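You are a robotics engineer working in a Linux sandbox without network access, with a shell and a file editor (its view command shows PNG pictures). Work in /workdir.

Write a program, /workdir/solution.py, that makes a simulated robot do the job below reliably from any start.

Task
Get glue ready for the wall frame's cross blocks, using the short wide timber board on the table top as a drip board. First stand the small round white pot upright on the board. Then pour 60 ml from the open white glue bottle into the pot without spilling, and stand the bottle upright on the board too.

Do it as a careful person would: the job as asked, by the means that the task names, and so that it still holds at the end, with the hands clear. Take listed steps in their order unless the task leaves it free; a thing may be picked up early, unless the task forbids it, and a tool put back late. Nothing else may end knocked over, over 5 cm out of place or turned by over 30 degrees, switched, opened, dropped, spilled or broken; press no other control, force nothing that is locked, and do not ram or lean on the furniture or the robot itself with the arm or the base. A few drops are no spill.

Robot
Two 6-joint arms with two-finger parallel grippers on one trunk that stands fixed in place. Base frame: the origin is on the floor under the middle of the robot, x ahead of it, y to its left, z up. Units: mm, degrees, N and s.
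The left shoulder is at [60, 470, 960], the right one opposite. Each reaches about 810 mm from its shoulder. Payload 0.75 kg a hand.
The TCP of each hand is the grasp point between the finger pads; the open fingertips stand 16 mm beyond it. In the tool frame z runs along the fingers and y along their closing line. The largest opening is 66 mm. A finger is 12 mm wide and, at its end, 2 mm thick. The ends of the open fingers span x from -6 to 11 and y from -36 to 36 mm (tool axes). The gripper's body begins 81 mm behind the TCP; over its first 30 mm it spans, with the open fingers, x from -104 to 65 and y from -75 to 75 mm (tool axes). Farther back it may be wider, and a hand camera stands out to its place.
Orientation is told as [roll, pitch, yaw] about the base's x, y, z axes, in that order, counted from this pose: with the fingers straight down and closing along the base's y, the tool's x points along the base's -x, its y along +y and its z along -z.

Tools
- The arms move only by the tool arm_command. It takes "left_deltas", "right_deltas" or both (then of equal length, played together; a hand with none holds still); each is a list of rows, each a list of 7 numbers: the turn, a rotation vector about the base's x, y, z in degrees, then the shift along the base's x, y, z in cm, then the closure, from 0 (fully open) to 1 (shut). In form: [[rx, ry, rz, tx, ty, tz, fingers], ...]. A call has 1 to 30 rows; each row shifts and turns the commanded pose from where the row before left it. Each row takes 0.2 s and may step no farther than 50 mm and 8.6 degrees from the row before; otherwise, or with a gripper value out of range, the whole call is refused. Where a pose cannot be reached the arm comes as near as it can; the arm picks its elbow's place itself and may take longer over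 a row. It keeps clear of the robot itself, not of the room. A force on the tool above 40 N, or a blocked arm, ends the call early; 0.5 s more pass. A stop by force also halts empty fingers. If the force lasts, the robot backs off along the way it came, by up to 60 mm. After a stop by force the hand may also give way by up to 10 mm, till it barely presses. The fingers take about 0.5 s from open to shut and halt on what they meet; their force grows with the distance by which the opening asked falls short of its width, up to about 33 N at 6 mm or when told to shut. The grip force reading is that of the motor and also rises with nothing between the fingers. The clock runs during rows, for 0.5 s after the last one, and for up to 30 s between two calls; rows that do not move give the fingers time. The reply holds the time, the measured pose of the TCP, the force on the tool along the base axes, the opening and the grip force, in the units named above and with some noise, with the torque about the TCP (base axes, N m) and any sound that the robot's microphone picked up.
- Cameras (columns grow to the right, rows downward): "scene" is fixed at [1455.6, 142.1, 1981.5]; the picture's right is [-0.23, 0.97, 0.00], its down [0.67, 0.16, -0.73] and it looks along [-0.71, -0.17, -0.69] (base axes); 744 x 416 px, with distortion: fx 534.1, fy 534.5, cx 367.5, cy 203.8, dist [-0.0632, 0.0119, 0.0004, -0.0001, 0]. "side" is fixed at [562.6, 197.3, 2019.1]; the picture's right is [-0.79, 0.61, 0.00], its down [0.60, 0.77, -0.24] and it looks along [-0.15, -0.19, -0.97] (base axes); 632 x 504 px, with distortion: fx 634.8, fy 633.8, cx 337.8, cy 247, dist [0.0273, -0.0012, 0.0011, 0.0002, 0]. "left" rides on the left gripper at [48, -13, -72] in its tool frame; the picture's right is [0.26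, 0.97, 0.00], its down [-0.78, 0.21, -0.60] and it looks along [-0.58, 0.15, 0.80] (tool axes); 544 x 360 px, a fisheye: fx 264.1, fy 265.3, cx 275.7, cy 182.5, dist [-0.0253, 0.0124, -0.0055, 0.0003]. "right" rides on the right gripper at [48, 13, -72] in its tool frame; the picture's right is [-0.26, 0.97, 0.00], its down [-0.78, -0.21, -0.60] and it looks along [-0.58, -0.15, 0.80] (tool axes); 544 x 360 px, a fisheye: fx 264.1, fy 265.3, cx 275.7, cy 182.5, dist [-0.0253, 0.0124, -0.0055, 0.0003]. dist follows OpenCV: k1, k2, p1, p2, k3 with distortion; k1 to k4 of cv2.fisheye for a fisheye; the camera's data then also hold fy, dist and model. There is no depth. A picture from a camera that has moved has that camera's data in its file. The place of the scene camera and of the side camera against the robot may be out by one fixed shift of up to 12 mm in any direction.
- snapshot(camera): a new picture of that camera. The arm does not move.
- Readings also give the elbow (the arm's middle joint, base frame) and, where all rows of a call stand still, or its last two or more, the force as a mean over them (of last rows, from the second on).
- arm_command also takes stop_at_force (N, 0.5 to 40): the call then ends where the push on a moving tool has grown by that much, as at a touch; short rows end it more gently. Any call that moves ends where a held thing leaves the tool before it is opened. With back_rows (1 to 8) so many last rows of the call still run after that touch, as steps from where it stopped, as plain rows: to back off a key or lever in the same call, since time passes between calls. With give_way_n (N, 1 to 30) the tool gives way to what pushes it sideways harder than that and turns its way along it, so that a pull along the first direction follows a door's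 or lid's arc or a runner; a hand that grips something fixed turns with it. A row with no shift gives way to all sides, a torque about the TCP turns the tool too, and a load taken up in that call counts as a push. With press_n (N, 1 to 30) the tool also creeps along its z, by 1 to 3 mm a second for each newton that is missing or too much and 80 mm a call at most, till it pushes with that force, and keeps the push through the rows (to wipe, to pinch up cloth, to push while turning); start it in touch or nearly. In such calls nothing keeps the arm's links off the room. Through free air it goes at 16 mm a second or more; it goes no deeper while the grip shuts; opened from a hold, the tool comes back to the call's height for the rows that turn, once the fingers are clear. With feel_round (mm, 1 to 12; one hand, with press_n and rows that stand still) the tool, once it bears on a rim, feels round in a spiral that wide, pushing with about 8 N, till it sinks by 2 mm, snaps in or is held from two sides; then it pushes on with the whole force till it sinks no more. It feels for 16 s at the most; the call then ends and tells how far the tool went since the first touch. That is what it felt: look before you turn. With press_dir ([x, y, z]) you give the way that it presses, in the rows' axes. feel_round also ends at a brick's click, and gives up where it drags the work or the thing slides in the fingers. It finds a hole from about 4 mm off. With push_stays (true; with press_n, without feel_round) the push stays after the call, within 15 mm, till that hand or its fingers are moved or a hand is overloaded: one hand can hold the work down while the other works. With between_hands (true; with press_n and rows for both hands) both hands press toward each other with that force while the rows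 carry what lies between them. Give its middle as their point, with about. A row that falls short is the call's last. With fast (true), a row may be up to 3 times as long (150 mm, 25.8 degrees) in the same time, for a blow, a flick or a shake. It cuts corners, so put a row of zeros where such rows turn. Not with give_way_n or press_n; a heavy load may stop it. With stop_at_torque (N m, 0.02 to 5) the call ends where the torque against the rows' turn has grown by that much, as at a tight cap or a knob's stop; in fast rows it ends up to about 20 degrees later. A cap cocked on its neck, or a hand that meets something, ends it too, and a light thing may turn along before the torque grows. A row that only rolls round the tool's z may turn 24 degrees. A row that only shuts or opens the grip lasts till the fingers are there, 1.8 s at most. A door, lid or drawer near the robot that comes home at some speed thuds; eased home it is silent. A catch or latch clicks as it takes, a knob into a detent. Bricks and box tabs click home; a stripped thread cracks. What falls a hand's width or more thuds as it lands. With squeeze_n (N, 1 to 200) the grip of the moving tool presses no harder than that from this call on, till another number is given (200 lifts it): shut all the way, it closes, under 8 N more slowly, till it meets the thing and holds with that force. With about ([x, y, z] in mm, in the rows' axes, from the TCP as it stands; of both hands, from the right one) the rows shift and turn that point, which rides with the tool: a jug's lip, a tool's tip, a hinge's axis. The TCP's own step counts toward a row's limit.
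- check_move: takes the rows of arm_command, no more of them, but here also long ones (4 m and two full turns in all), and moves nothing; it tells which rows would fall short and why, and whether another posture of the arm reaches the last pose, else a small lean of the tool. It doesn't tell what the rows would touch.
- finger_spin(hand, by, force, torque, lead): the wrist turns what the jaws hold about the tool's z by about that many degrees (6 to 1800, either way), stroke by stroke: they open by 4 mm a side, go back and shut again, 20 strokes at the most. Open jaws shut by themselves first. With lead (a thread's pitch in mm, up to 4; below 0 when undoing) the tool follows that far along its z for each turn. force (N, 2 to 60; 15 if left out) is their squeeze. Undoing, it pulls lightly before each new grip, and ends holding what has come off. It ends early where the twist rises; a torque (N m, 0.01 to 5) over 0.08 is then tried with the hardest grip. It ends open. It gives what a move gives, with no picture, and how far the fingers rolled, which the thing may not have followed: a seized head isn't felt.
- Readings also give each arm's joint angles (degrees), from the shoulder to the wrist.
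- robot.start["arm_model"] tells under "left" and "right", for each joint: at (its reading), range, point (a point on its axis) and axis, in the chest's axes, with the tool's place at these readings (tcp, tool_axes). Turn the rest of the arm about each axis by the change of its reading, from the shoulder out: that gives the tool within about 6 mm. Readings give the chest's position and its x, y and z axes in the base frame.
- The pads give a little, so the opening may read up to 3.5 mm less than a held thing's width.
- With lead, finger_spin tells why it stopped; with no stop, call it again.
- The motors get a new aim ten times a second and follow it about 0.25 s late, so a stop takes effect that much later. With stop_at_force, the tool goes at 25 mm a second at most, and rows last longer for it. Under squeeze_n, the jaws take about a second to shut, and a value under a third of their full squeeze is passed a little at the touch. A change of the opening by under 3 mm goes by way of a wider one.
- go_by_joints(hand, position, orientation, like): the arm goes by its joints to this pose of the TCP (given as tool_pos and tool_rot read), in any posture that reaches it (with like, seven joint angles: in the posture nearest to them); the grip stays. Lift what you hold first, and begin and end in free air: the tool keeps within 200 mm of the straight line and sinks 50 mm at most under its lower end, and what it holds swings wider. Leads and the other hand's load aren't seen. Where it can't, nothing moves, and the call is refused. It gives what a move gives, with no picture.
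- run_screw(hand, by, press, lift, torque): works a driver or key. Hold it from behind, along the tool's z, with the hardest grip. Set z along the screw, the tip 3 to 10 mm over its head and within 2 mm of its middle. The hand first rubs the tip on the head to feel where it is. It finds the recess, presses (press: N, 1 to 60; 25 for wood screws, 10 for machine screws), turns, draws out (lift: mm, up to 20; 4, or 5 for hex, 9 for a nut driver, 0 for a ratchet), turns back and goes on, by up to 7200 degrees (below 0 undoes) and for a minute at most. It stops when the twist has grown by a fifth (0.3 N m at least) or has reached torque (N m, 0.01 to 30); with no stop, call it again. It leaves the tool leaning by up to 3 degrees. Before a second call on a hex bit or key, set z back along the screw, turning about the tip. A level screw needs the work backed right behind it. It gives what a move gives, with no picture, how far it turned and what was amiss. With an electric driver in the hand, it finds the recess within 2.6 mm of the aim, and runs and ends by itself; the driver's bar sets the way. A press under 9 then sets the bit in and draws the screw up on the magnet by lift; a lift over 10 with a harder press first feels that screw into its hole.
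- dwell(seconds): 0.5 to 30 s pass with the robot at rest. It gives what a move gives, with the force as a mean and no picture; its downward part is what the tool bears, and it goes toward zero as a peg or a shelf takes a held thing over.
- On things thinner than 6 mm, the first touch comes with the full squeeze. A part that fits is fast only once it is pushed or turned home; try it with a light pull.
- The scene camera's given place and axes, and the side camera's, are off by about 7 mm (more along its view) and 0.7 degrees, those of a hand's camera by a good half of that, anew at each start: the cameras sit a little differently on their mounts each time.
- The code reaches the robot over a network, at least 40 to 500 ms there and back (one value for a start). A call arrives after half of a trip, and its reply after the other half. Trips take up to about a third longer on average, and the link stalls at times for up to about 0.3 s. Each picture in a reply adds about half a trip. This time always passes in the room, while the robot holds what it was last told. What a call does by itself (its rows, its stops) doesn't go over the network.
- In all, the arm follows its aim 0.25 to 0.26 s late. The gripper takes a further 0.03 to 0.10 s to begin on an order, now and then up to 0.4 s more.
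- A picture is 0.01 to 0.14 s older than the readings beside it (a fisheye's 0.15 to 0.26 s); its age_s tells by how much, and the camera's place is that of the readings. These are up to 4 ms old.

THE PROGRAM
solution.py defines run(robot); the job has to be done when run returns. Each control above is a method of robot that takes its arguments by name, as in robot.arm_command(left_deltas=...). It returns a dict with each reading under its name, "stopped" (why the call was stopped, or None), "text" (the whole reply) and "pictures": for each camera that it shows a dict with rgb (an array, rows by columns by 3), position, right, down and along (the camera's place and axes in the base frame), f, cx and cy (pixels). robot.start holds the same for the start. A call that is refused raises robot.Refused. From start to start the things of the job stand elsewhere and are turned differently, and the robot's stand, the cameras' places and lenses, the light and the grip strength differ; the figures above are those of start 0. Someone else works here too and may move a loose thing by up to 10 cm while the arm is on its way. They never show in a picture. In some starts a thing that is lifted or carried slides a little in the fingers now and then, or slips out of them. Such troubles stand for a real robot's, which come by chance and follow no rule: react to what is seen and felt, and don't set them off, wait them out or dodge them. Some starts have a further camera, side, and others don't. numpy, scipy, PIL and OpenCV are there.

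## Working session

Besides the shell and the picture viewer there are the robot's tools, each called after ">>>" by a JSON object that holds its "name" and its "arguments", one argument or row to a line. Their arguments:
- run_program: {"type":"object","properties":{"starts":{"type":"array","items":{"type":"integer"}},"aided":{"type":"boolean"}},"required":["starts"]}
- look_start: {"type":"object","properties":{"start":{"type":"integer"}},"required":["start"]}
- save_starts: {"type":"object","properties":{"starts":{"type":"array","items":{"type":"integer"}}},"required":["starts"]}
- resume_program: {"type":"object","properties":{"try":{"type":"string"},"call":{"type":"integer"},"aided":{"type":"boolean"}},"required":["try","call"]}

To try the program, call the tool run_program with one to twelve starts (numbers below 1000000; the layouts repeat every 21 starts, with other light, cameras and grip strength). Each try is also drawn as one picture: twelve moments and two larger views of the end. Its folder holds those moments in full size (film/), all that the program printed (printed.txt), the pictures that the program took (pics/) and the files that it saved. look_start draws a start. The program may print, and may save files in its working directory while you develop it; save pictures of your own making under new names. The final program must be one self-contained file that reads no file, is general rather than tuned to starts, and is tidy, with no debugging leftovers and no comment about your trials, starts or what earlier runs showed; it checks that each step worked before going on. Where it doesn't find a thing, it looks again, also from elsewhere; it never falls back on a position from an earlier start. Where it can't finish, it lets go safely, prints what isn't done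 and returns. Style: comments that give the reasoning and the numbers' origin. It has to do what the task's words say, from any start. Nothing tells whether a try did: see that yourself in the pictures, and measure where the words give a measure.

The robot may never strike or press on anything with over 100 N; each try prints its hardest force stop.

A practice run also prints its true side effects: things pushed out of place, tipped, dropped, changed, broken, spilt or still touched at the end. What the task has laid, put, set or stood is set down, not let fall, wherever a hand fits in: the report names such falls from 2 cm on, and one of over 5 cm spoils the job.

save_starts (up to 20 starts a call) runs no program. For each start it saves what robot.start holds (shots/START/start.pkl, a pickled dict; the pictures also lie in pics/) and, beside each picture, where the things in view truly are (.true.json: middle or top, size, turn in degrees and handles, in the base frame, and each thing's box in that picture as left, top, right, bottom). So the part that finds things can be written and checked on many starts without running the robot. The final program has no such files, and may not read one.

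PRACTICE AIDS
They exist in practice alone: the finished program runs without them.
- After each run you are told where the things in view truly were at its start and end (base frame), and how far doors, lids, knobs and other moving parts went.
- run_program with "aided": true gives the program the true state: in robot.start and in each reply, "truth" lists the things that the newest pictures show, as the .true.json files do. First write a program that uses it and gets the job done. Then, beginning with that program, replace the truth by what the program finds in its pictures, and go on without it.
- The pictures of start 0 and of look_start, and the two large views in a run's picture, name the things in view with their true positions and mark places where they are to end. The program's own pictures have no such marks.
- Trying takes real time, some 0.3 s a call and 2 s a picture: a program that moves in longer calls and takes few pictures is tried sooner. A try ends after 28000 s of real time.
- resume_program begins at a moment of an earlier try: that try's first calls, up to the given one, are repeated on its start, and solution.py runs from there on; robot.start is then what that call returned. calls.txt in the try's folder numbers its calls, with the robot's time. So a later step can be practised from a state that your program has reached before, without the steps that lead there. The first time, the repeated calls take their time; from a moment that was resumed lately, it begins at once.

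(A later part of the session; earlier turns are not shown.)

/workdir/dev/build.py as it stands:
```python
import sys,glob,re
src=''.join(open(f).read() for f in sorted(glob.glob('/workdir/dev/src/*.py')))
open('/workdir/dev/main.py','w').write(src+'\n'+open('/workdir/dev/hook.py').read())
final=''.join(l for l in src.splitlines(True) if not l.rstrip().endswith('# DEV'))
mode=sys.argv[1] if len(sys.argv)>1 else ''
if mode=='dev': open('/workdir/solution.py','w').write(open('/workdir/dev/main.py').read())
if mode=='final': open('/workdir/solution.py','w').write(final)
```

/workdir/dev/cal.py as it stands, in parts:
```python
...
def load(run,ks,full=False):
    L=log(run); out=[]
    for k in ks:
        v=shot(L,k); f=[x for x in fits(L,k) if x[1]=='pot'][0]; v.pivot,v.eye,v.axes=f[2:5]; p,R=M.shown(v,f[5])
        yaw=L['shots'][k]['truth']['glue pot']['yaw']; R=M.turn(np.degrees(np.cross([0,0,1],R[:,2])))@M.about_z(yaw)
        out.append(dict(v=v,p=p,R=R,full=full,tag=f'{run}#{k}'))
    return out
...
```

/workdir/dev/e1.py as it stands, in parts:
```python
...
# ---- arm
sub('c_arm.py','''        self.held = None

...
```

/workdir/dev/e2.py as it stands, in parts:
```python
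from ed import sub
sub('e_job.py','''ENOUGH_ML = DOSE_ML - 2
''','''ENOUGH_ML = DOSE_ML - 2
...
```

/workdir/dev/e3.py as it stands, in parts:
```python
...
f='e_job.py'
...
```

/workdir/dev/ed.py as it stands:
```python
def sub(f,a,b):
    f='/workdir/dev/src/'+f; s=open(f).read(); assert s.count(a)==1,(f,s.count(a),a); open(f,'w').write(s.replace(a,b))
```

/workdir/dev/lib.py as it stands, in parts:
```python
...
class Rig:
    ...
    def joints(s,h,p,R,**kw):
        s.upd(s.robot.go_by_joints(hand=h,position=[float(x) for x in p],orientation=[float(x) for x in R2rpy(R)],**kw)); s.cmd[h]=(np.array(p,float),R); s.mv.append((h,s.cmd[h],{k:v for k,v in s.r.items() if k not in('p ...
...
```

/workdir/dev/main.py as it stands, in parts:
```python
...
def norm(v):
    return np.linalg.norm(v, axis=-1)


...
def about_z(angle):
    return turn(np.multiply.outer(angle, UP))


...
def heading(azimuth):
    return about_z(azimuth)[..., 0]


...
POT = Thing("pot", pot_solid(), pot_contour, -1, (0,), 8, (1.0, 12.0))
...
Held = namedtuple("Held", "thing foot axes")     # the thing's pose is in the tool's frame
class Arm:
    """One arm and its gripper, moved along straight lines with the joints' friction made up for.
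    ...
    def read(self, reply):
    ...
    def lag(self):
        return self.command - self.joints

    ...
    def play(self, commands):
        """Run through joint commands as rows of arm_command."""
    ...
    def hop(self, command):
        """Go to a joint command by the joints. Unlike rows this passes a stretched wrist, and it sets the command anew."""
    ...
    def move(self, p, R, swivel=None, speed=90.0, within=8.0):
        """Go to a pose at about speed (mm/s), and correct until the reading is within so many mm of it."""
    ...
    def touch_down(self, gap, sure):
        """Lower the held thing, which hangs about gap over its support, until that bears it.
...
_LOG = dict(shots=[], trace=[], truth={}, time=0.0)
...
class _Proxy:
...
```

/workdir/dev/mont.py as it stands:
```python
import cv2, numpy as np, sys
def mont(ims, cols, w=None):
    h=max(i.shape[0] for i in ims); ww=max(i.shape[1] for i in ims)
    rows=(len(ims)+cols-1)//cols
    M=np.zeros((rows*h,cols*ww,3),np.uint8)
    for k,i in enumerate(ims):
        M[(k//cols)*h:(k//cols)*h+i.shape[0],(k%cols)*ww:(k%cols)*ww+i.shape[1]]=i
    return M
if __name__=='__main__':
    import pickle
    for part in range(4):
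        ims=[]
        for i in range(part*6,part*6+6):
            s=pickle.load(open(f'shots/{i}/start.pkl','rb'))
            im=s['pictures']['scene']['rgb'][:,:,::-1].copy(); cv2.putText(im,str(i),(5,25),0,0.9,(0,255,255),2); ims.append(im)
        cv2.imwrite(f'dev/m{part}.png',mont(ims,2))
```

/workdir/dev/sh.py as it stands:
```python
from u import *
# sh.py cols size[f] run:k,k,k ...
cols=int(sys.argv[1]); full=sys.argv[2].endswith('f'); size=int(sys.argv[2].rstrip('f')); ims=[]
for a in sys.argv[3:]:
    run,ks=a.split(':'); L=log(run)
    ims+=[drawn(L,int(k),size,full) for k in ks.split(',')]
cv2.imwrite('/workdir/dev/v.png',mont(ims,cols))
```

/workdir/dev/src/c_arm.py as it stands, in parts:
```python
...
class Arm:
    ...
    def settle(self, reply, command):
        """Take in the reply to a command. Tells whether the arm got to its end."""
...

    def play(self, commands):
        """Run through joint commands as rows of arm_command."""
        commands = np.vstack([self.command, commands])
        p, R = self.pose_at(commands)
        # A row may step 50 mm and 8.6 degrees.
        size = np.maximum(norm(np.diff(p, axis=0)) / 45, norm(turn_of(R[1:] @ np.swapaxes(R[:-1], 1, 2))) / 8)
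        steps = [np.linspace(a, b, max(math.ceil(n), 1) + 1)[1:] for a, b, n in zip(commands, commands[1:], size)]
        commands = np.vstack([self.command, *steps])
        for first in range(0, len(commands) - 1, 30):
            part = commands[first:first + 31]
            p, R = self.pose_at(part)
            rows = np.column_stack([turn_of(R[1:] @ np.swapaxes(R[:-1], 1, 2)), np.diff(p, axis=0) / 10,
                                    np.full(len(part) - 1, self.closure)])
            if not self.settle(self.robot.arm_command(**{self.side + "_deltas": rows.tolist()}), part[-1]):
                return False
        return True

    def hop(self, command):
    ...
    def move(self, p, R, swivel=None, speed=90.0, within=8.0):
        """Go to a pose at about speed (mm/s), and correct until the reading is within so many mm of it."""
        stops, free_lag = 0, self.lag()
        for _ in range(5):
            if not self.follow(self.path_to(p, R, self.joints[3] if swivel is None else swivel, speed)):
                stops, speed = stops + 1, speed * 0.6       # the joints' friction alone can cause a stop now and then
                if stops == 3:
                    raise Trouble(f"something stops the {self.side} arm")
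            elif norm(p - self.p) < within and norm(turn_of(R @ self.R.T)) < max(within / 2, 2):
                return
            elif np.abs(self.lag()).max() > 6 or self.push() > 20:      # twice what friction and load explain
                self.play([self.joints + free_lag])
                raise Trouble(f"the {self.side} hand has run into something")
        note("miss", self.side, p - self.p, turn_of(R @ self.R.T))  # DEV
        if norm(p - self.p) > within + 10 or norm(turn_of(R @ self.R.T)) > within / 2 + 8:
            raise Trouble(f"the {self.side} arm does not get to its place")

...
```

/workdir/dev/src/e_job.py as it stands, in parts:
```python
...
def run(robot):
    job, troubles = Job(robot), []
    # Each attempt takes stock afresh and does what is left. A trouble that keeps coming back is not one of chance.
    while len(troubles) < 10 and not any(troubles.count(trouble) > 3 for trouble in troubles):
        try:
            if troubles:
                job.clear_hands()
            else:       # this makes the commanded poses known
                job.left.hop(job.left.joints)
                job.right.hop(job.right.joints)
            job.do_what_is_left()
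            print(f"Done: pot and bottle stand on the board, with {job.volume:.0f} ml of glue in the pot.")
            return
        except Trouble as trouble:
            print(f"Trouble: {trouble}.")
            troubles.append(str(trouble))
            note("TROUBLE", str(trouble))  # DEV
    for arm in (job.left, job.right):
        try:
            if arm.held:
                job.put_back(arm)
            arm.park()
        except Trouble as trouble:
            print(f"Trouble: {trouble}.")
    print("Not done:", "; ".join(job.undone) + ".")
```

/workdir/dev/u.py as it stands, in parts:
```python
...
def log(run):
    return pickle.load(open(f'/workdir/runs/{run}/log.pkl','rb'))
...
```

```bash
cd /workdir/dev && cat > l1.py <<'E'
from u import *
import os
for d in sorted(glob.glob('../runs/02[3-9]_start*')+glob.glob('../runs/03*_start*')):
    try: L=pickle.load(open(d+'/log.pkl','rb'))
    except Exception as e: continue
    out=os.path.basename(d).ljust(14)
    for side in ('right','left'):
        T=[];B=[];F=[]
        for e in L['trace']:
            if e[0]=='play' and e[1]==side:
                q=e[3]; f=np.array(e[6][side+'_contact_force'])
                w=M.heading(q[0])*np.sin(np.radians(q[1]+q[2]/2))+M.UP*np.cos(np.radians(q[1]+q[2]/2))
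                T.append(abs(f@w)*0.303*np.sin(np.radians(q[2]/2))); B.append(q[2]); F.append(np.linalg.norm(f))
        if T: out+=f' {side} tau90 {np.percentile(T,90):.2f} max {max(T):.2f} minbend {min(B):.0f} maxF {max(F):.0f} |'
    pl=[e[2][1:] for e in L['trace'] if e[0]=='note' and e[2][0]=='plan pot']
    print(out,[p[0] for p in pl])
E
python3 l1.py; cat ../runs/028_start51/calls.txt | cut -c1-100 | sed -n 30,60p
```

```text
023_start10    right tau90 3.12 max 3.56 minbend 29 maxF 32 | left tau90 3.35 max 3.85 minbend 37 maxF 33 | [55, 55]
023_start8     right tau90 2.99 max 3.41 minbend 34 maxF 30 | left tau90 3.09 max 3.62 minbend 39 maxF 27 | [55]
024_start10    right tau90 3.21 max 3.53 minbend 28 maxF 31 | left tau90 3.45 max 3.81 minbend 37 maxF 33 | [55]
024_start11    right tau90 3.04 max 3.47 minbend 29 maxF 27 | left tau90 2.94 max 3.32 minbend 43 maxF 21 | [55]
024_start16    right tau90 2.75 max 3.00 minbend 27 maxF 27 | left tau90 3.03 max 3.37 minbend 55 maxF 23 | [55]
024_start17    right tau90 2.91 max 3.05 minbend 30 maxF 31 | left tau90 3.00 max 3.47 minbend 14 maxF 29 | [55]
025_start1     right tau90 3.22 max 3.39 minbend 39 maxF 29 | left tau90 2.92 max 3.46 minbend 25 maxF 32 | [55]
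025_start10    right tau90 3.09 max 3.62 minbend 29 maxF 36 | left tau90 3.45 max 3.69 minbend 37 maxF 29 | [55]
025_start11    right tau90 3.12 max 3.24 minbend 38 maxF 26 | left tau90 3.01 max 3.34 minbend 43 maxF 20 | [55]
025_start15    right tau90 2.85 max 3.18 minbend 43 maxF 25 | left tau90 3.19 max 3.50 minbend 17 maxF 30 | [55]
025_start3     right tau90 3.11 max 3.37 minbend 42 maxF 30 | left tau90 3.11 max 3.49 minbend 20 maxF 26 | [55]
025_start6     right tau90 3.28 max 3.56 minbend 66 maxF 21 | left tau90 3.35 max 3.79 minbend 27 maxF 27 | [65]
026_start10    right tau90 3.04 max 3.40 minbend 20 maxF 35 | left tau90 3.57 max 3.80 minbend 37 maxF 25 | [55, 55, 50]
026_start43    right tau90 3.22 max 3.51 minbend 40 maxF 28 | left tau90 3.22 max 3.56 minbend 37 maxF 27 | [55]
026_start45    right tau90 2.91 max 3.17 minbend 37 maxF 29 | left tau90 3.09 max 3.68 minbend 30 maxF 28 | [55]
026_start48    right tau90 3.32 max 3.62 minbend 64 maxF 19 | left tau90 3.29 max 3.84 minbend 28 maxF 26 | [65]
026_start53    right tau90 3.07 max 3.28 minbend 33 maxF 31 | left tau90 3.14 max 3.61 minbend 41 maxF 25 | [55]
026_start57    right tau90 2.90 max 3.20 minbend 44 maxF 24 | left tau90 3.05 max 3.50 minbend 24 maxF 31 | [60]
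027_start10    right tau90 3.06 max 3.37 minbend 27 maxF 34 | left tau90 3.49 max 3.74 minbend 37 maxF 26 | [55]
027_start42    right tau90 3.01 max 3.34 minbend 36 maxF 28 | left tau90 3.75 max 3.97 minbend 37 maxF 21 | [55]
027_start44    right tau90 3.00 max 3.38 minbend 32 maxF 31 | left tau90 3.24 max 3.69 minbend 48 maxF 23 | [55]
027_start46    right tau90 2.69 max 3.03 minbend 35 maxF 26 | left tau90 3.70 max 3.87 minbend 22 maxF 24 | [55]
027_start47    right tau90 2.84 max 3.36 minbend 19 maxF 34 | left tau90 3.52 max 4.03 minbend 48 maxF 23 | [45, 35]
027_start57    right tau90 2.82 max 3.20 minbend 43 maxF 25 | left tau90 2.90 max 3.52 minbend 19 maxF 31 | [55]
028_start42    right tau90 3.01 max 3.14 minbend 29 maxF 29 | left tau90 3.53 max 3.75 minbend 37 maxF 24 | [55, 55]
028_start46    right tau90 2.80 max 3.13 minbend 29 maxF 29 | left tau90 3.56 max 3.90 minbend 23 maxF 24 | [55]
028_start49    right tau90 2.90 max 3.40 minbend 48 maxF 21 | left tau90 3.67 max 3.95 minbend 34 maxF 37 | [60]
028_start50    right tau90 3.06 max 3.38 minbend 43 maxF 31 | left tau90 3.15 max 3.53 minbend 21 maxF 28 | [55]
028_start51    right tau90 3.29 max 3.71 minbend 23 maxF 38 | left tau90 2.60 max 2.68 minbend 31 maxF 25 | [55, 50]
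028_start52    right tau90 2.94 max 3.33 minbend 31 maxF 31 | left tau90 3.46 max 3.70 minbend 39 maxF 35 | [55]
028_start54    right tau90 3.25 max 3.59 minbend 27 maxF 33 | left tau90 3.40 max 3.76 minbend 46 maxF 25 | [55, 55]
028_start55    right tau90 2.92 max 3.45 minbend 48 maxF 26 | left tau90 3.04 max 3.57 minbend 17 maxF 30 | [60]
30 68.6 s arm_command
31 68.7 s snapshot
32 76.7 s arm_command
33 78.1 s arm_command
34 78.1 s snapshot
35 80.5 s arm_command
36 87.1 s arm_command
37 88.7 s arm_command
38 91.3 s arm_command
39 91.4 s snapshot
40 93.8 s arm_command
41 94.8 s arm_command
42 95.8 s arm_command
43 95.8 s snapshot
44 97.7 s arm_command
45 98.9 s arm_command
46 100.0 s arm_command
47 101.4 s arm_command
48 103.4 s arm_command
49 104.4 s arm_command
50 106.0 s arm_command
51 107.7 s arm_command
52 114.2 s arm_command
53 115.7 s arm_command
54 115.8 s snapshot
55 115.9 s snapshot
56 126.8 s arm_command
57 126.9 s snapshot
58 129.8 s arm_command
59 131.3 s arm_command
60 132.9 s arm_command
```

```bash
cd /workdir/dev && python3 build.py && cat > x1.py <<'E'
def run(robot):
    global _OUT
    _OUT = open('notes.txt', 'w')
    st = dict(robot.start)
    r = _Proxy(robot)
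    arm = Arm.__new__(Arm)
    arm.robot, arm.side, arm.inward = r, 'right', 1
    arm.shoulder = np.array(st["chest position"]) + [60.0, -470.0, 0.0]
    arm.error, arm.tilt, arm.mount = np.zeros(3), np.eye(3), np.zeros(3)
    arm.read(st); arm.command = arm.joints.copy(); arm.in_band = np.zeros(6); arm.closure = 1.0; arm.held = None
    def show(tag):
        s = _LOG['last'] if False else r.last
        print(tag, s['time'], arm.p, arm.joints, np.round(s['right_contact_force']), (s['stopped'] or '')[:40])
    q0 = arm.joints.copy()
    far = q0 + [0, -5, 0, 0, 0, 0]
    near = far + [0, -10, 20, 0, -10, 0]
    arm.hop(far); show('up')
    for k in range(3):
        arm.hop(near); show('hop in')
        arm.hop(near); show('hop in')
        arm.hop(far); show('hop out')
        arm.hop(far); show('hop out')
    for n in (4, 12, 30):
        arm.play(np.linspace(arm.command, near, n + 1)[1:]); show('rows in %d' % n)
        arm.hop(near); show('  hop')
        arm.play(np.linspace(arm.command, far, n + 1)[1:]); show('rows out %d' % n)
        arm.hop(far); show('  hop')
E
cat main.py x1.py > ../solution.py
```

```text
(no output)
```

>>> {"name": "resume_program", "arguments": {
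  "try": "028_start51",
  "call": 48,
  "aided": true
}}

```text
start 51: the program ran to its end; ended at 136 s after 25 calls; force stops 3, the hardest at 40 N; side effects: glue pot is still touched; picture: runs/029_start51/film.png
truly, at the start (base frame, mm): glue pot middle [670.0, -285.0, 923.0], turned -16.0 degrees; dusty timber offcut middle [670.0, -62.0, 919.0], turned 21.0 degrees; glue bottle middle [617.0, 288.0, 984.0], turned -153.0 degrees
truly, at the end (base frame, mm): glue pot middle [725.0, -260.0, 1050.0], turned 3.0 degrees; dusty timber offcut middle [670.0, -62.0, 919.0], turned 21.0 degrees; glue bottle middle [617.0, 288.0, 984.0], turned -153.0 degrees; paint brush middle [944.0, -265.0, 907.0], turned -55.0 degrees; glue bottle cap middle [750.0, 200.0, 908.0], turned -90.0 degrees; clamp screw middle [872.0, -475.0, 910.0], turned to 0.0 degrees (shut 0.0, open 5400.0); clamp pad middle [946.0, -475.0, 910.0], slid to 0.0 (shut 0.0, open 60.0); C-clamp middle [972.0, -505.0, 910.0], turned -180.0 degrees
truly, parts that move: clamp screw turns from 0 (shut) to 5400 (open) degrees: 0 at the start, 0 to 0 on the way, 0 at the end; clamp pad slides from 0 (shut) to 60 (open) mm: 0 at the start, 0 to 0 on the way, 0 at the end
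up 103.1 [ 699.  -221.9 1042.2] [ 20.2  55.8  23.7   4.2  57.1 -23.3] [ 2.  0. -8.] 
hop in 103.7 [ 699.2 -222.1 1040.3] [ 20.2  55.3  25.1   4.2  55.9 -23.2] [24.  8.  8.] stopped (right hand): the force on the t
hop in 104.9 [ 672.8 -233.2 1036.4] [ 20.2  45.4  43.6   4.1  47.  -23.2] [30. 11.  6.] 
hop out 106.0 [ 694.1 -223.7 1072.1] [ 20.2  52.7  24.8   4.3  56.4 -23.3] [-32. -12. -12.] 
hop out 106.8 [ 694.4 -223.7 1072. ] [ 20.2  52.8  24.6   4.3  56.5 -23.3] [-23.  -8.  -7.] 
hop in 108.0 [ 673.5 -232.5 1036.3] [ 20.2  45.6  43.3   4.4  46.9 -23.5] [30. 12.  5.] 
hop in 108.7 [ 673.  -232.7 1035.9] [ 20.2  45.5  43.6   4.4  46.7 -23.6] [31. 11.  6.] 
hop out 109.9 [ 694.1 -224.2 1071.8] [ 20.2  52.7  24.8   4.2  56.4 -23.3] [-33. -11. -11.] 
hop out 110.7 [ 694.7 -224.  1072.4] [ 20.1  52.9  24.3   4.2  56.7 -23.3] [-33. -12. -13.] 
hop in 111.8 [ 673.1 -233.  1036.1] [ 20.2  45.5  43.5   4.3  47.  -23.4] [31. 11.  5.] 
hop in 112.6 [ 672.7 -233.2 1035.8] [ 20.2  45.4  43.7   4.3  46.8 -23.5] [30. 12.  5.] 
hop out 113.8 [ 693.8 -224.4 1072.6] [ 20.1  52.7  24.7   4.3  56.6 -23.3] [-33. -12. -12.] 
hop out 114.5 [ 694.5 -224.1 1072.4] [ 20.2  53.   24.1   4.3  56.8 -23.3] [-34. -11. -12.] 
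rows in 4 115.9 [ 674.4 -233.1 1035.6] [ 20.1  45.9  42.8   4.1  47.3 -23.2] [32. 12.  6.] 
  hop 116.7 [ 673.3 -233.2 1035.7] [ 20.2  45.6  43.3   4.2  47.1 -23.3] [32. 11.  6.] 
rows out 4 118.0 [ 694.9 -224.8 1073.1] [ 20.1  53.2  23.6   4.   57.2 -23.1] [-32. -13. -12.] 
  hop 118.8 [ 695.2 -224.6 1073.3] [ 20.1  53.2  23.5   4.   57.3 -23.1] [-1. -0.  3.] 
rows in 12 120.2 [ 693.5 -225.8 1045.1] [ 20.1  52.6  29.2   4.   54.1 -23.2] [-28. -10. -10.] stopped in row 5 (right hand): the force
  hop 121.3 [ 674.  -234.1 1036.9] [ 20.2  45.6  43.2   3.7  47.  -23. ] [31. 11.  6.] 
rows out 12 124.2 [ 694.8 -224.1 1071.1] [ 20.1  52.7  25.    4.2  56.1 -23.2] [-34. -11. -12.] 
  hop 125.0 [ 694.9 -224.1 1071.3] [ 20.2  52.7  24.9   4.2  56.1 -23.2] [-24.  -8.  -9.] 
rows in 30 127.5 [ 694.3 -224.7 1042.6] [ 20.1  52.8  29.4   4.3  53.6 -23.3] [9. 3. 4.] stopped in row 10 (right hand): the forc
  hop 128.5 [ 673.2 -233.2 1037.1] [ 20.2  45.6  43.    4.2  47.3 -23.2] [30. 12.  5.] 
rows out 30 135.1 [ 693.3 -224.4 1071.3] [ 20.2  51.9  26.4   4.2  55.5 -23.3] [-33. -12. -13.] 
  hop 135.9 [ 694.3 -224.1 1072.5] [ 20.1  52.5  25.2   4.2  56.1 -23.3] [-34. -13. -13.]
```

```bash
cd /workdir/dev && python3 - <<'E'
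from ed import sub
sub('c_arm.py','''    def play(self, commands):
        """Run through joint commands as rows of arm_command."""''','''    def play(self, commands, patience=6):
        """Run through joint commands as rows of arm_command."""''')
sub('c_arm.py','''            if not self.settle(self.robot.arm_command(**{self.side + "_deltas": rows.tolist()}), part[-1]):
                return False
        return True
''','''            reply = self.robot.arm_command(**{self.side + "_deltas": rows.tolist()})
            if self.settle(reply, part[-1]):
                continue
            # With the elbow bent by under 40 degrees, friction alone can read as the 40 N that stop the arm. Nothing on
            # the bench is heavy enough to resist like that. A brisk move gets through, so go on from two rows ahead.
            if patience and "force" in (reply["stopped"] or "") and self.joints[2] < 40 and lag_before_stop:
                ahead = first + np.argmin(norm(part - self.joints)) + 2
                return self.play(commands[min(ahead, len(commands) - 1):], patience - 1)
            return False
        return True
'''.replace(" and lag_before_stop",""))
sub('c_arm.py','''                stops, speed = stops + 1, speed * 0.6       # the joints' friction alone can cause a stop now and then
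''','''                stops += 1
''')
E
python3 build.py dev; grep -n "def move" -A18 src/c_arm.py
```

```text
183:    def move(self, p, R, swivel=None, speed=90.0, within=8.0):
184-        """Go to a pose at about speed (mm/s), and correct until the reading is within so many mm of it."""
185-        stops, free_lag = 0, self.lag()
186-        for _ in range(5):
187-            if not self.follow(self.path_to(p, R, self.joints[3] if swivel is None else swivel, speed)):
188-                stops += 1
189-                if stops == 3:
190-                    raise Trouble(f"something stops the {self.side} arm")
191-            elif norm(p - self.p) < within and norm(turn_of(R @ self.R.T)) < max(within / 2, 2):
192-                return
193-            elif np.abs(self.lag()).max() > 6 or self.push() > 20:      # twice what friction and load explain
194-                self.play([self.joints + free_lag])
195-                raise Trouble(f"the {self.side} hand has run into something")
196-        note("miss", self.side, p - self.p, turn_of(R @ self.R.T))  # DEV
197-        if norm(p - self.p) > within + 10 or norm(turn_of(R @ self.R.T)) > within / 2 + 8:
198-            raise Trouble(f"the {self.side} arm does not get to its place")
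199-
200-    def shift(self, by, **options):
201-        self.move(self.p + by, self.R, **options)
```

>>> {"name": "run_program", "arguments": {
  "starts": [51,56,58,59,60,61,62],
  "aided": true
}}

```text
start 51: the program ran to its end; ended at 205 s after 143 calls; force stops 0; side effects: none; picture: runs/030_start51/film.png
truly, at the start (base frame, mm): glue pot middle [670.0, -285.0, 923.0], turned -16.0 degrees; dusty timber offcut middle [670.0, -62.0, 919.0], turned 21.0 degrees; glue bottle middle [617.0, 288.0, 984.0], turned -153.0 degrees
truly, at the end (base frame, mm): glue pot middle [591.0, -56.0, 961.0], turned 8.0 degrees; dusty timber offcut middle [670.0, -62.0, 919.0], turned 21.0 degrees; glue bottle middle [667.0, -37.0, 1022.0], turned 126.0 degrees
truly, parts that move: clamp screw turns from 0 (shut) to 5400 (open) degrees: 0 at the start, 0 to 0 on the way, 0 at the end; clamp pad slides from 0 (shut) to 60 (open) mm: 0 at the start, 0 to 0 on the way, 0 at the end
Done: pot and bottle stand on the board, with 62 ml of glue in the pot.

start 56: the program ran to its end; ended at 227 s after 156 calls; force stops 0; side effects: none; picture: runs/030_start56/film.png
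truly, at the start (base frame, mm): glue pot middle [519.0, -400.0, 923.0], turned -55.0 degrees; dusty timber offcut middle [620.0, -62.0, 919.0], turned 93.0 degrees; glue bottle middle [621.0, 264.0, 984.0], turned 5.0 degrees
truly, at the end (base frame, mm): glue pot middle [605.0, -52.0, 961.0], turned -49.0 degrees; dusty timber offcut middle [620.0, -62.0, 919.0], turned 93.0 degrees; glue bottle middle [636.0, 22.0, 1022.0], turned -28.0 degrees
truly, parts that move: clamp screw turns from 0 (shut) to 5400 (open) degrees: 0 at the start, 0 to 0 on the way, 0 at the end; clamp pad slides from 0 (shut) to 60 (open) mm: 0 at the start, 0 to 0 on the way, 0 at the end
Done: pot and bottle stand on the board, with 58 ml of glue in the pot.

start 58: the program ran to its end; ended at 211 s after 154 calls; force stops 0; side effects: none; picture: runs/030_start58/film.png
truly, at the start (base frame, mm): glue pot middle [502.0, -164.0, 923.0], turned -110.0 degrees; dusty timber offcut middle [552.0, 77.0, 919.0], turned -92.0 degrees; glue bottle middle [532.0, 445.0, 984.0], turned 56.0 degrees
truly, at the end (base frame, mm): glue pot middle [550.0, 20.0, 961.0], turned -81.0 degrees; dusty timber offcut middle [552.0, 77.0, 919.0], turned -92.0 degrees; glue bottle middle [556.0, 139.0, 1022.0], turned -14.0 degrees
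Done: pot and bottle stand on the board, with 60 ml of glue in the pot.

start 59: the program ran to its end; ended at 449 s after 236 calls; force stops 0; side effects: none; picture: runs/030_start59/film.png
truly, at the start (base frame, mm): glue pot middle [651.0, -305.0, 923.0], turned 30.0 degrees; dusty timber offcut middle [561.0, -66.0, 919.0], turned 175.0 degrees; glue bottle middle [589.0, 314.0, 984.0], turned -172.0 degrees
truly, at the end (base frame, mm): glue pot middle [580.0, -55.0, 961.0], turned 71.0 degrees; dusty timber offcut middle [561.0, -66.0, 919.0], turned 175.0 degrees; glue bottle middle [479.0, -76.0, 1022.0], turned 144.0 degrees
truly, parts that move: clamp screw turns from 0 (shut) to 5400 (open) degrees: 0 at the start, 0 to 0 on the way, 0 at the end; clamp pad slides from 0 (shut) to 60 (open) mm: 0 at the start, 0 to 0 on the way, 0 at the end
Trouble: the bottle has slid in the fingers.
Trouble: the bottle has slid in the fingers.
Trouble: the bottle has slid in the fingers.
Done: pot and bottle stand on the board, with 59 ml of glue in the pot.

start 60: the program ran to its end; ended at 220 s after 152 calls; force stops 0; side effects: none; picture: runs/030_start60/film.png
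truly, at the start (base frame, mm): glue pot middle [519.0, -379.0, 923.0], turned -30.0 degrees; dusty timber offcut middle [519.0, -163.0, 919.0], turned 91.0 degrees; glue bottle middle [593.0, 222.0, 984.0], turned 107.0 degrees
truly, at the end (base frame, mm): glue pot middle [506.0, -150.0, 961.0], turned -9.0 degrees; dusty timber offcut middle [519.0, -163.0, 919.0], turned 91.0 degrees; glue bottle middle [543.0, -72.0, 1022.0], turned 149.0 degrees
truly, parts that move: clamp screw turns from 0 (shut) to 5400 (open) degrees: 0 at the start, 0 to 0 on the way, 0 at the end; clamp pad slides from 0 (shut) to 60 (open) mm: 0 at the start, 0 to 0 on the way, 0 at the end
Done: pot and bottle stand on the board, with 61 ml of glue in the pot.

start 61: the program ran to its end; ended at 239 s after 165 calls; force stops 0; side effects: none; picture: runs/030_start61/film.png
truly, at the start (base frame, mm): glue pot middle [618.0, -230.0, 923.0], turned -2.0 degrees; dusty timber offcut middle [590.0, 118.0, 919.0], turned -90.0 degrees; glue bottle middle [648.0, 389.0, 984.0], turned -30.0 degrees
truly, at the end (base frame, mm): glue pot middle [575.0, 39.0, 961.0], turned -8.0 degrees; dusty timber offcut middle [590.0, 118.0, 919.0], turned -90.0 degrees; glue bottle middle [587.0, 153.0, 1022.0], turned -8.0 degrees
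truly, parts that move: clamp screw turns from 0 (shut) to 5400 (open) degrees: 0 at the start, 0 to 0 on the way, 0 at the end; clamp pad slides from 0 (shut) to 60 (open) mm: 0 at the start, 0 to 0 on the way, 0 at the end
Done: pot and bottle stand on the board, with 58 ml of glue in the pot.

start 62: the program ran to its end; ended at 228 s after 164 calls; force stops 0; side effects: none; picture: runs/030_start62/film.png
truly, at the start (base frame, mm): glue pot middle [586.0, -166.0, 923.0], turned 166.0 degrees; dusty timber offcut middle [624.0, 96.0, 919.0], turned -162.0 degrees; glue bottle middle [616.0, 274.0, 984.0], turned 138.0 degrees
truly, at the end (base frame, mm): glue pot middle [545.0, 53.0, 961.0], turned -160.0 degrees; dusty timber offcut middle [624.0, 96.0, 919.0], turned -162.0 degrees; glue bottle middle [651.0, 107.0, 1022.0], turned 166.0 degrees
truly, parts that move: clamp screw turns from 0 (shut) to 5400 (open) degrees: 0 at the start, 0 to 0 on the way, 0 at the end; clamp pad slides from 0 (shut) to 60 (open) mm: 0 at the start, 0 to 0 on the way, 0 at the end
Done: pot and bottle stand on the board, with 62 ml of glue in the pot.
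```

```bash
cd /workdir/dev && grep -v "update pot\|located\|aim\|ranged" ../runs/030_start59/notes.txt | sed -n '12,140p' | cut -c1-150; cat inhand.py
```

```text
[55] update board #11 q 0.51 err [ 1.1  5.1 -0.2] yaw -1.92 tilt [-0.1  0. ]
[55] held 0,0 pot #11 q 0.56 err [ 5.   9.2 12. ] yaw  tilt [-0.  -0.2]
[55] set_down [-0.2 -1.8 -0.2] lean 10.22 9 slant 10.0 error [ 2.8 -1.   0.9] margin 59.96 stretch 558.35
[65] touch at -4.84 10.18 [-0.2 -0.7  0.5  0.5 -0.4  0.1]
[72] update board #12 q 0.53 err [ 1.3  5.1 -0.3] yaw -1.89 tilt [-0.  0.]
[72] on board pot #12 q 0.49 err [3.8 0.9 7.2] yaw  tilt [1.1 0.2]
[72] STANDS pot spare 22.12 true margin 57.39
[78] inspect [0.47, 0.47, 0.47] bottle #13 q 0.38 err [-1.8 -9.9 -2.9] yaw -1.32 tilt [-0.6  0.5]
[78] plan bottle [ 1.8  6.7 15. ]
[95] update bottle #14 q 0.47 err [7.4 5.8 2.5] yaw -1.68 tilt [ 1.1 -2.5]
[98] update bottle #15 q 0.44 err [ 4.  -4.4  2.8] yaw 0.48 tilt [-0.1  0.3]
[104] width 41.4
[104] collar 0.0 -1.0 0.8
[106] collar 57.0 0.0 0.82
[106] TROUBLE the bottle has slid in the fingers
[113] touch at 61.2 10.55 [ 0.1  0.4 -1.1  0.2 -0.2 -0.2]
[147] inspect [0.49, 0.49] board #20 q 0.47 err [ -7.3   4.9 -12.9] yaw -0.15 tilt [-0.6 -0.6]
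[147] on board pot #20 q 0.48 err [0.6 2.5 8.5] yaw  tilt [-0.7  0.3]
[147] STANDS pot spare 19.65 true margin 57.39
[156] inspect [0.48, 0.48, 0.48] bottle #21 q 0.37 err [-2.2 -8.9 -2.9] yaw -1.87 tilt [-0.6  0.3]
[156] plan bottle [ 1.5  4.1 15. ]
[172] update bottle #22 q 0.48 err [7.8 5.8 2.1] yaw -2.93 tilt [ 1.  -2.9]
[176] update bottle #23 q 0.51 err [ 2.7 -3.6  1.5] yaw -1.84 tilt [-0.3  0.3]
[181] width 41.4
[181] collar 0.0 -1.0 0.8
[183] collar 40.0 0.0 0.77
[183] TROUBLE the bottle has slid in the fingers
[190] touch at 45.9 7.67 [-0.  -0.3  0.3  0.9  0.3 -0.5]
[223] inspect [0.48, 0.48, 0.17] board #28 q 0.47 err [ -8.4   5.2 -13. ] yaw -0.19 tilt [-0.7 -0.6]
[223] on board pot #28 q 0.48 err [0.8 1.8 8.6] yaw  tilt [-0.6  0.3]
[223] STANDS pot spare 19.54 true margin 57.39
[232] inspect [0.48, 0.48, 0.48] bottle #29 q 0.38 err [ -2.2 -10.3  -3.2] yaw -1.63 tilt [-0.6  0.3]
[232] plan bottle [ 1.8  5.4 10. ]
[249] update bottle #30 q 0.48 err [7.8 4.2 2.2] yaw -2.0 tilt [ 0.9 -2.9]
[252] update bottle #31 q 0.46 err [ 2.3 -4.2  3.2] yaw 0.45 tilt [-0.2  0.8]
[256] width 40.6
[256] collar -1.0 -2.0 0.78
[259] collar 67.0 1.0 0.75
[259] TROUBLE the bottle has slid in the fingers
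[263] touch at 66.2 9.86 [ 0.2 -2.1 -0.5  1.   0.3 -0.6]
[292] inspect [0.49, 0.49, 0.17] board #36 q 0.48 err [ -7.2   4.4 -13.1] yaw -0.51 tilt [-0.1 -0.8]
[292] on board pot #36 q 0.48 err [1.4 2.9 8.6] yaw  tilt [-0.8  0.3]
[292] STANDS pot spare 19.63 true margin 57.39
[301] inspect [0.48, 0.48, 0.48] bottle #37 q 0.38 err [ -1.9 -10.4  -3.6] yaw -0.6 tilt [-0.6  0.4]
[301] plan bottle [ 1.5  3.4 15. ]
[318] update bottle #38 q 0.46 err [9.3 4.9 3.7] yaw -5.46 tilt [ 1.1 -2.6]
[321] update bottle #39 q 0.48 err [ 0.8 -3.8  0.5] yaw -3.53 tilt [-0.3 -0. ]
[326] width 41.8
[326] collar -1.0 -1.0 0.8
[328] collar 0.0 -1.0 0.81
[332] inspect [0.76, 0.76, 0.76] pot #42 q 0.53 err [-6.2  7.3 -2.8] yaw  tilt [-1.6 -0.3]
[332] collar 0.0 -1.0 0.81
[338] collar 0.0 -1.0 0.81
[344] collar 0.0 -2.0 0.8
[344] held 0,0 bottle #46 q 0.4 err [28.8 73.7 22.6] yaw -0.03 tilt [-1.9 -0.7]
[344] roll 62.0 tilt 58.06 58 mouth [-2.3  5.7  0. ] error [-7.8 -1.  -0.4] str 564.33 ml 0.0
[347] collar 0.0 -1.0 0.81
[347] held 0,0 bottle #48 q 0.44 err [32.4 77.3 20.3] yaw 0.26 tilt [0.1 0.5]
[347] roll 68.0 tilt 63.35 63 mouth [2.1 2.  0. ] error [-7.4  1.9 -3.2] str 563.59 ml 0.0
[350] collar 1.0 -1.0 0.79
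[350] held 0,0 bottle #50 q 0.44 err [36.5 80.3 21.6] yaw 0.47 tilt [ 0.1 -0.1]
[350] roll 74.0 tilt 70.09 70 mouth [-0.1 -0.1  0. ] error [-7.2  2.5 -3.3] str 563.41 ml 0.0
[352] collar 0.0 -1.0 0.8
[352] held 0,0 bottle #52 q 0.43 err [38.  82.2 23.1] yaw 0.96 tilt [-0.1 -0.3]
[352] roll 80.0 tilt 75.84 75 mouth [-0.1 -0.3  0. ] error [-7.7  2.1 -3.1] str 565.87 ml 0.0
[355] collar 0.0 -1.0 0.8
[355] held 0,0 bottle #54 q 0.42 err [39.2 82.1 23.1] yaw 0.62 tilt [-0.  -0.2]
[355] roll 82.31 tilt 78.15 78 mouth [ 0.1 -0.4  0. ] error [-8.   1.6 -3.5] str 566.01 ml 0.0
[357] collar 0.0 -1.0 0.8
[357] held 0,0 bottle #56 q 0.42 err [39.8 82.9 22.9] yaw 0.58 tilt [0.1 0.2]
[357] roll 84.62 tilt 79.87 80 mouth [-0.5 -0.2  0. ] error [-8.   1.9 -3.5] str 566.42 ml 0.0
[360] collar -6.0 -2.0 0.78
[360] held 0,0 bottle #58 q 0.4 err [39.6 80.9 26.8] yaw 2.04 tilt [-3.6 -5.3]
[360] roll 86.92 tilt 81.57 81 mouth [-4.7  1.5  0. ] error [-8.7  7.4 -2.7] str 567.04 ml 0.0
[366] collar -6.0 -2.0 0.78
[366] held 0,0 bottle #60 q 0.39 err [42.9 80.4 24.9] yaw 1.99 tilt [-1.  -1.9]
[366] roll 89.23 tilt 83.33 83 mouth [ 0.4 -0.6  0. ] error [-8.   8.1 -0.9] str 572.45 ml 0.0
[370] collar -6.0 -2.0 0.77
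[370] runs at 91.54 85 ml 1.0
[373] collar -6.0 -2.0 0.79
[373] held 0,0 bottle #64 q 0.39 err [40.9 81.1 24.5] yaw 1.2 tilt [-0.6 -0.6]
[373] ML 12.55 depth 91.45 mouth [3.1 1.1 0. ]
[376] pulse 93.93 88
[381] collar -6.0 -2.0 0.79
[381] held 0,0 bottle #66 q 0.38 err [41.9 81.5 24.2] yaw 0.97 tilt [-0.2 -0.6]
[381] ML 32.92 depth 93.75 mouth [3.  1.5 0. ]
[384] pulse 94.75 88
[388] collar -6.0 -2.0 0.78
[388] held 0,0 bottle #68 q 0.38 err [42.  81.  24.5] yaw 0.97 tilt [ 0.1 -0.1]
[388] ML 43.96 depth 94.96 mouth [1.5 0.6 0. ]
[392] pulse 96.32 90
[396] collar -6.0 -2.0 0.79
[396] held 0,0 bottle #70 q 0.38 err [42.4 81.7 25.3] yaw 1.02 tilt [0.1 0.5]
[396] ML 59.02 depth 95.9 mouth [0.9 1.2 0. ]
[408] inspect [0.57, 0.57, 0.57, 0.18] board #71 q 0.47 err [ -5.9   3.1 -13.4] yaw 0.06 tilt [-0.4 -0.2]
[408] on board pot #71 q 0.43 err [0.2 0.5 7.3] yaw  tilt [-0.3  0.3]
[408] collar -7.0 -2.0 0.81
[408] set_down [-133.6 -136.5  -26.7] lean 3.33 3 slant 0.0 error [-7.2  9.1 -3.6] margin 52.5 stretch 541.53
[416] collar -7.0 -2.0 0.82
[416] update board #74 q 0.45 err [ 0.1  2.8 -0.4] yaw 0.13 tilt [0. 0.]
[416] held 0,0 bottle #74 q 0.48 err [-0.8  5.8  2.1] yaw 4.3 tilt [-1.1  0.8]
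[416] set_down [ 6.5  7.7 -4.3] lean 1.74 1 slant 0.0 error [-12.5   3.6  -2. ] margin 52.5 stretch 540.61
[418] collar -7.0 -2.0 0.81
[418] update board #76 q 0.46 err [ 0.2  2.7 -0.3] yaw 0.08 tilt [ 0. -0.]
[418] held 0,0 bottle #76 q 0.48 err [-1.   6.4  3.6] yaw 4.42 tilt [0.2 0.1]
[418] set_down [-0.1 -0.9  3.4] lean 0.92 2 slant 0.0 error [-12.2   3.3  -3.1] margin 52.5 stretch 540.08
[426] touch at 1.49 9.3 [ 0.1 -0.3 -0.   1.6 -0.8 -1.1]
[431] update board #77 q 0.44 err [ 0.2  2.5 -0.2] yaw 0.05 tilt [ 0. -0.]
[431] on board bottle #77 q 0.45 err [-0.5  5.3  4.5] yaw 6.43 tilt [-0.5 -0. ]
[431] STANDS bottle spare 22.72 true margin 52.89
from u import *
from scipy.spatial.transform import Rotation
for run in sys.argv[1:]:
    L=log(run); print(run)
    for k,s in enumerate(L['shots']):
        r=s['r']
        for side,name,wr in (('left','glue bottle',(20,55)),('right','glue pot',(1,12))):
            w=r[side+'_gripper_width']; t=s['truth'].get(name)
            if t and wr[0]<w<wr[1]:
                p=np.array(r[side+'_tool_pos']); R=Rotation.from_euler('xyz',r[side+'_tool_rot'],degrees=True).as_matrix()@M.FINGERS_DOWN
                print(k,s['cam'],'t%.0f'%r['time'],side,'w',w,'F',r[side+'_finger_force'],'centre in tool',(np.array(t['centre'])-p)@R,'tilt',t['tilt'],'tool x tilt %.0f'%M.lean(-R[:,0]))
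```

```bash
cd /workdir/dev && python3 inhand.py 030_start59 | grep left | head -12; python3 - <<'E'
from u import *
L=log('030_start59')
for e in L['trace']:
    if e[0]=='play' and e[1]=='left' and (100<e[6]['time']<116 or 252<e[6]['time']<266 or 322<e[6]['time']<330):
        r=e[6]; print(r['time'],r['left_tool_pos'],r['left_gripper_width'],r['left_finger_force'],r['left_contact_force'],r['stopped'])
E
python3 sh.py 4 300f 030_start59:16,17,24,25,32,33,40,41; grep -c "slid\|slipped" ../runs/*/printed.txt | grep -v ":0"
```

```text
10 left t52 right w 4.9 F 23.4 centre in tool [ 13.3 -37.6   8.9] tilt 7 tool x tilt 50
11 left t55 right w 4.9 F 22.9 centre in tool [ 12.2 -39.    6.5] tilt 9 tool x tilt 47
16 left t104 left w 41.4 F 22.8 centre in tool [11.4 -2.  -9.5] tilt 1 tool x tilt 13
17 left t106 left w 31.0 F 23.0 centre in tool [62.7 -4.3  5.9] tilt 0 tool x tilt 13
24 left t181 left w 41.4 F 23.5 centre in tool [  8.3  -2.5 -10.6] tilt 0 tool x tilt 12
25 left t183 left w 42.6 F 23.1 centre in tool [43.4 -5.1  1.9] tilt 1 tool x tilt 13
32 left t256 left w 40.6 F 23.0 centre in tool [ 10.2  -1.8 -11.4] tilt 0 tool x tilt 8
33 left t259 left w 25.3 F 22.7 centre in tool [72.9 -3.9  1. ] tilt 1 tool x tilt 8
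40 left t326 left w 41.8 F 23.1 centre in tool [11.7 -2.6 -8.4] tilt 0 tool x tilt 13
41 left t328 left w 41.8 F 22.6 centre in tool [10.1 -4.1 -8.3] tilt 0 tool x tilt 14
42 right t332 left w 41.8 F 23.0 centre in tool [ 9.6 -4.1 -8. ] tilt 0 tool x tilt 13
43 left t332 left w 41.8 F 23.0 centre in tool [ 8.6 -4.  -8.2] tilt 0 tool x tilt 13
101.3 [602.4, 315.8, 992.2] 66.0 0.0 [-13.1, 3.7, 1.6] None
102.4 [601.0, 318.3, 992.8] 66.0 0.1 [13.2, -7.0, -5.1] None
103.9 [600.5, 319.3, 993.0] 41.4 22.8 [7.9, -2.7, -0.4] None
106.5 [602.3, 320.5, 1052.4] 31.0 23.0 [-0.8, -1.5, -11.1] None
108.0 [600.3, 320.5, 1048.3] 31.0 22.5 [5.4, -1.3, 3.5] None
109.2 [600.9, 321.5, 1047.0] 30.9 23.1 [-12.6, 7.9, -1.5] None
110.3 [602.6, 321.1, 1047.2] 30.9 23.0 [-13.6, 3.9, 2.0] None
111.5 [603.6, 320.2, 1047.7] 30.9 22.4 [-10.1, 4.8, 3.9] None
112.6 [603.5, 320.1, 1047.6] 30.9 23.3 [2.3, 2.0, 11.1] None
113.5 [604.5, 319.0, 1047.6] 30.9 22.9 [-14.3, 4.5, 0.9] None
115.7 [604.7, 318.6, 1048.0] 65.7 0.0 [0.2, 0.0, 1.0] None
254.9 [610.7, 320.1, 992.7] 65.6 0.1 [-13.5, 4.5, 3.1] None
256.2 [611.5, 319.8, 992.6] 40.6 23.0 [-13.4, 3.1, 2.7] None
259.2 [613.3, 320.9, 1056.4] 25.3 22.7 [-0.5, -1.1, -3.8] None
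260.7 [613.6, 323.6, 1056.8] 25.1 22.8 [-1.5, 0.7, 8.1] None
261.9 [613.7, 323.4, 1056.7] 25.0 23.3 [-5.5, 3.5, 4.7] None
263.0 [613.4, 322.8, 1056.6] 24.9 23.0 [-2.8, 3.6, 8.1] None
264.1 [613.2, 323.1, 1056.6] 24.9 23.0 [6.9, -2.2, 0.5] None
265.4 [613.0, 322.8, 1058.0] 65.8 0.1 [6.5, -3.4, -4.4] None
324.2 [614.8, 325.1, 993.2] 65.8 0.0 [-14.0, 4.9, 2.1] None
326.0 [615.6, 324.9, 993.6] 41.8 23.1 [-12.8, 4.3, 3.2] None
328.5 [616.2, 325.3, 1053.0] 41.8 22.6 [-1.0, -0.9, -11.5] None
../runs/021_start3/printed.txt:1
../runs/022_start1/printed.txt:1
../runs/023_start10/printed.txt:2
../runs/023_start8/printed.txt:2
../runs/024_start10/printed.txt:2
../runs/024_start11/printed.txt:1
../runs/024_start16/printed.txt:1
../runs/024_start17/printed.txt:1
../runs/025_start10/printed.txt:1
../runs/027_start10/printed.txt:1
../runs/028_start54/printed.txt:1
../runs/030_start59/printed.txt:3
```

View /workdir/dev/v.png

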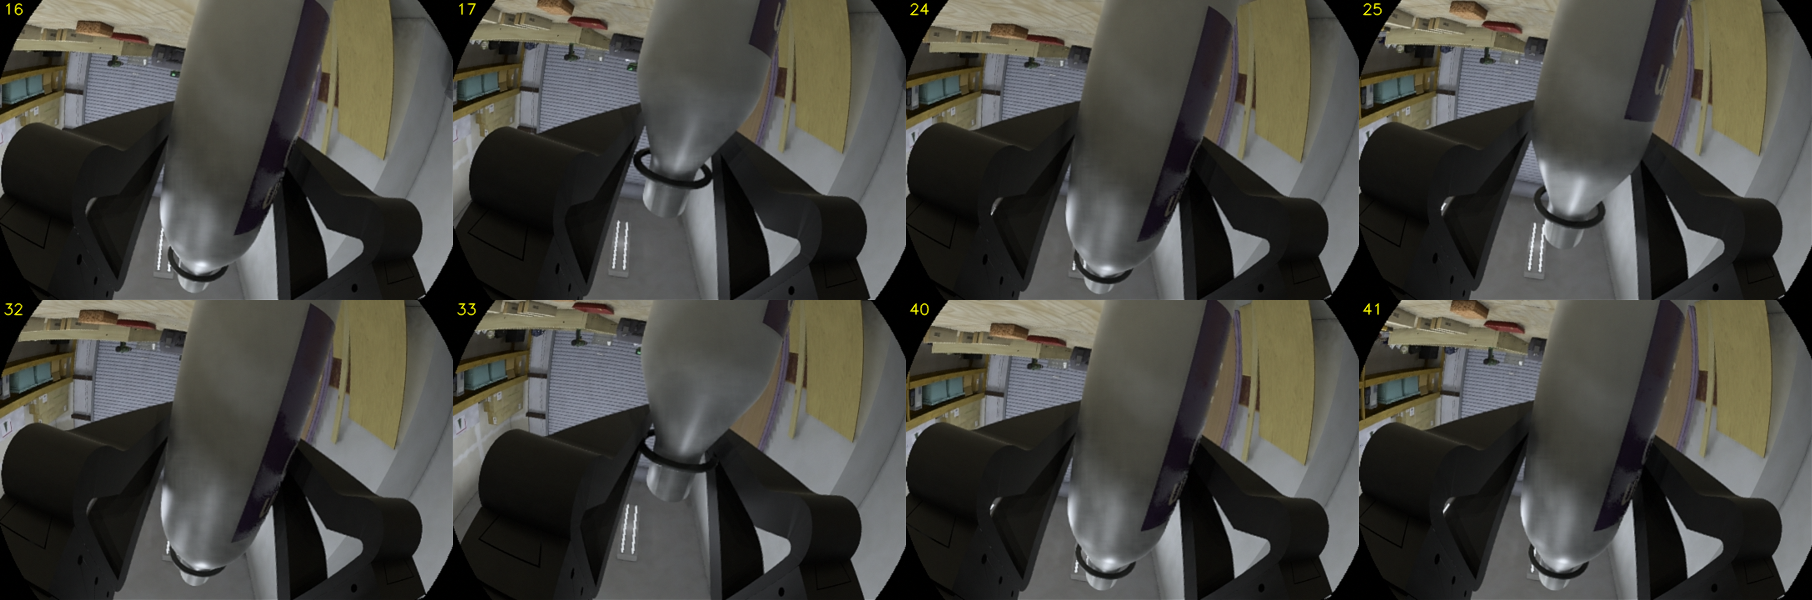

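```bash
cd /workdir/dev && python3 - <<'E'
from ed import sub
sub('e_job.py','while len(troubles) < 10 and not any(troubles.count(trouble) > 3 for trouble in troubles):','while len(troubles) < 14 and not any(troubles.count(trouble) > 6 for trouble in troubles):')
E
python3 build.py && cat > x1.py <<'E'
def run(robot):
    global _OUT
    st = dict(robot.start)
    r = _Proxy(robot)
    arm = Arm.__new__(Arm)
    arm.robot, arm.side, arm.inward = r, 'right', 1
    arm.shoulder = np.array(st["chest position"]) + [60.0, -470.0, 0.0]
    arm.error, arm.tilt, arm.mount = np.zeros(3), np.eye(3), np.zeros(3)
    arm.read(st); arm.command = arm.joints + [0., -3.7, 2.7, 0, -1.6, -0.2]; arm.in_band = np.array([0.2,-1,1,0,-1,-.5]); arm.closure = 1.0; arm.held = None
    def show(tag):
        s = r.last
        print(tag, s['time'], arm.p, arm.joints, arm.lag(), np.round(s['right_contact_force']), (s['stopped'] or '')[:40])
    p0, R0 = arm.p.copy(), arm.R.copy()
    for k in range(3):
        arm.move(p0 + [-134, 194, 3], about_z(8.0) @ R0, 0.0, speed=80, within=4); show('in')
        arm.move(p0, R0, 0.0, speed=60); show('out')
    arm.held = Held(POT, np.zeros(3), np.eye(3))
    arm.touch_down(60, 0); show('down')
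E
cat main.py x1.py > ../solution.py
```

```text
(no output)
```

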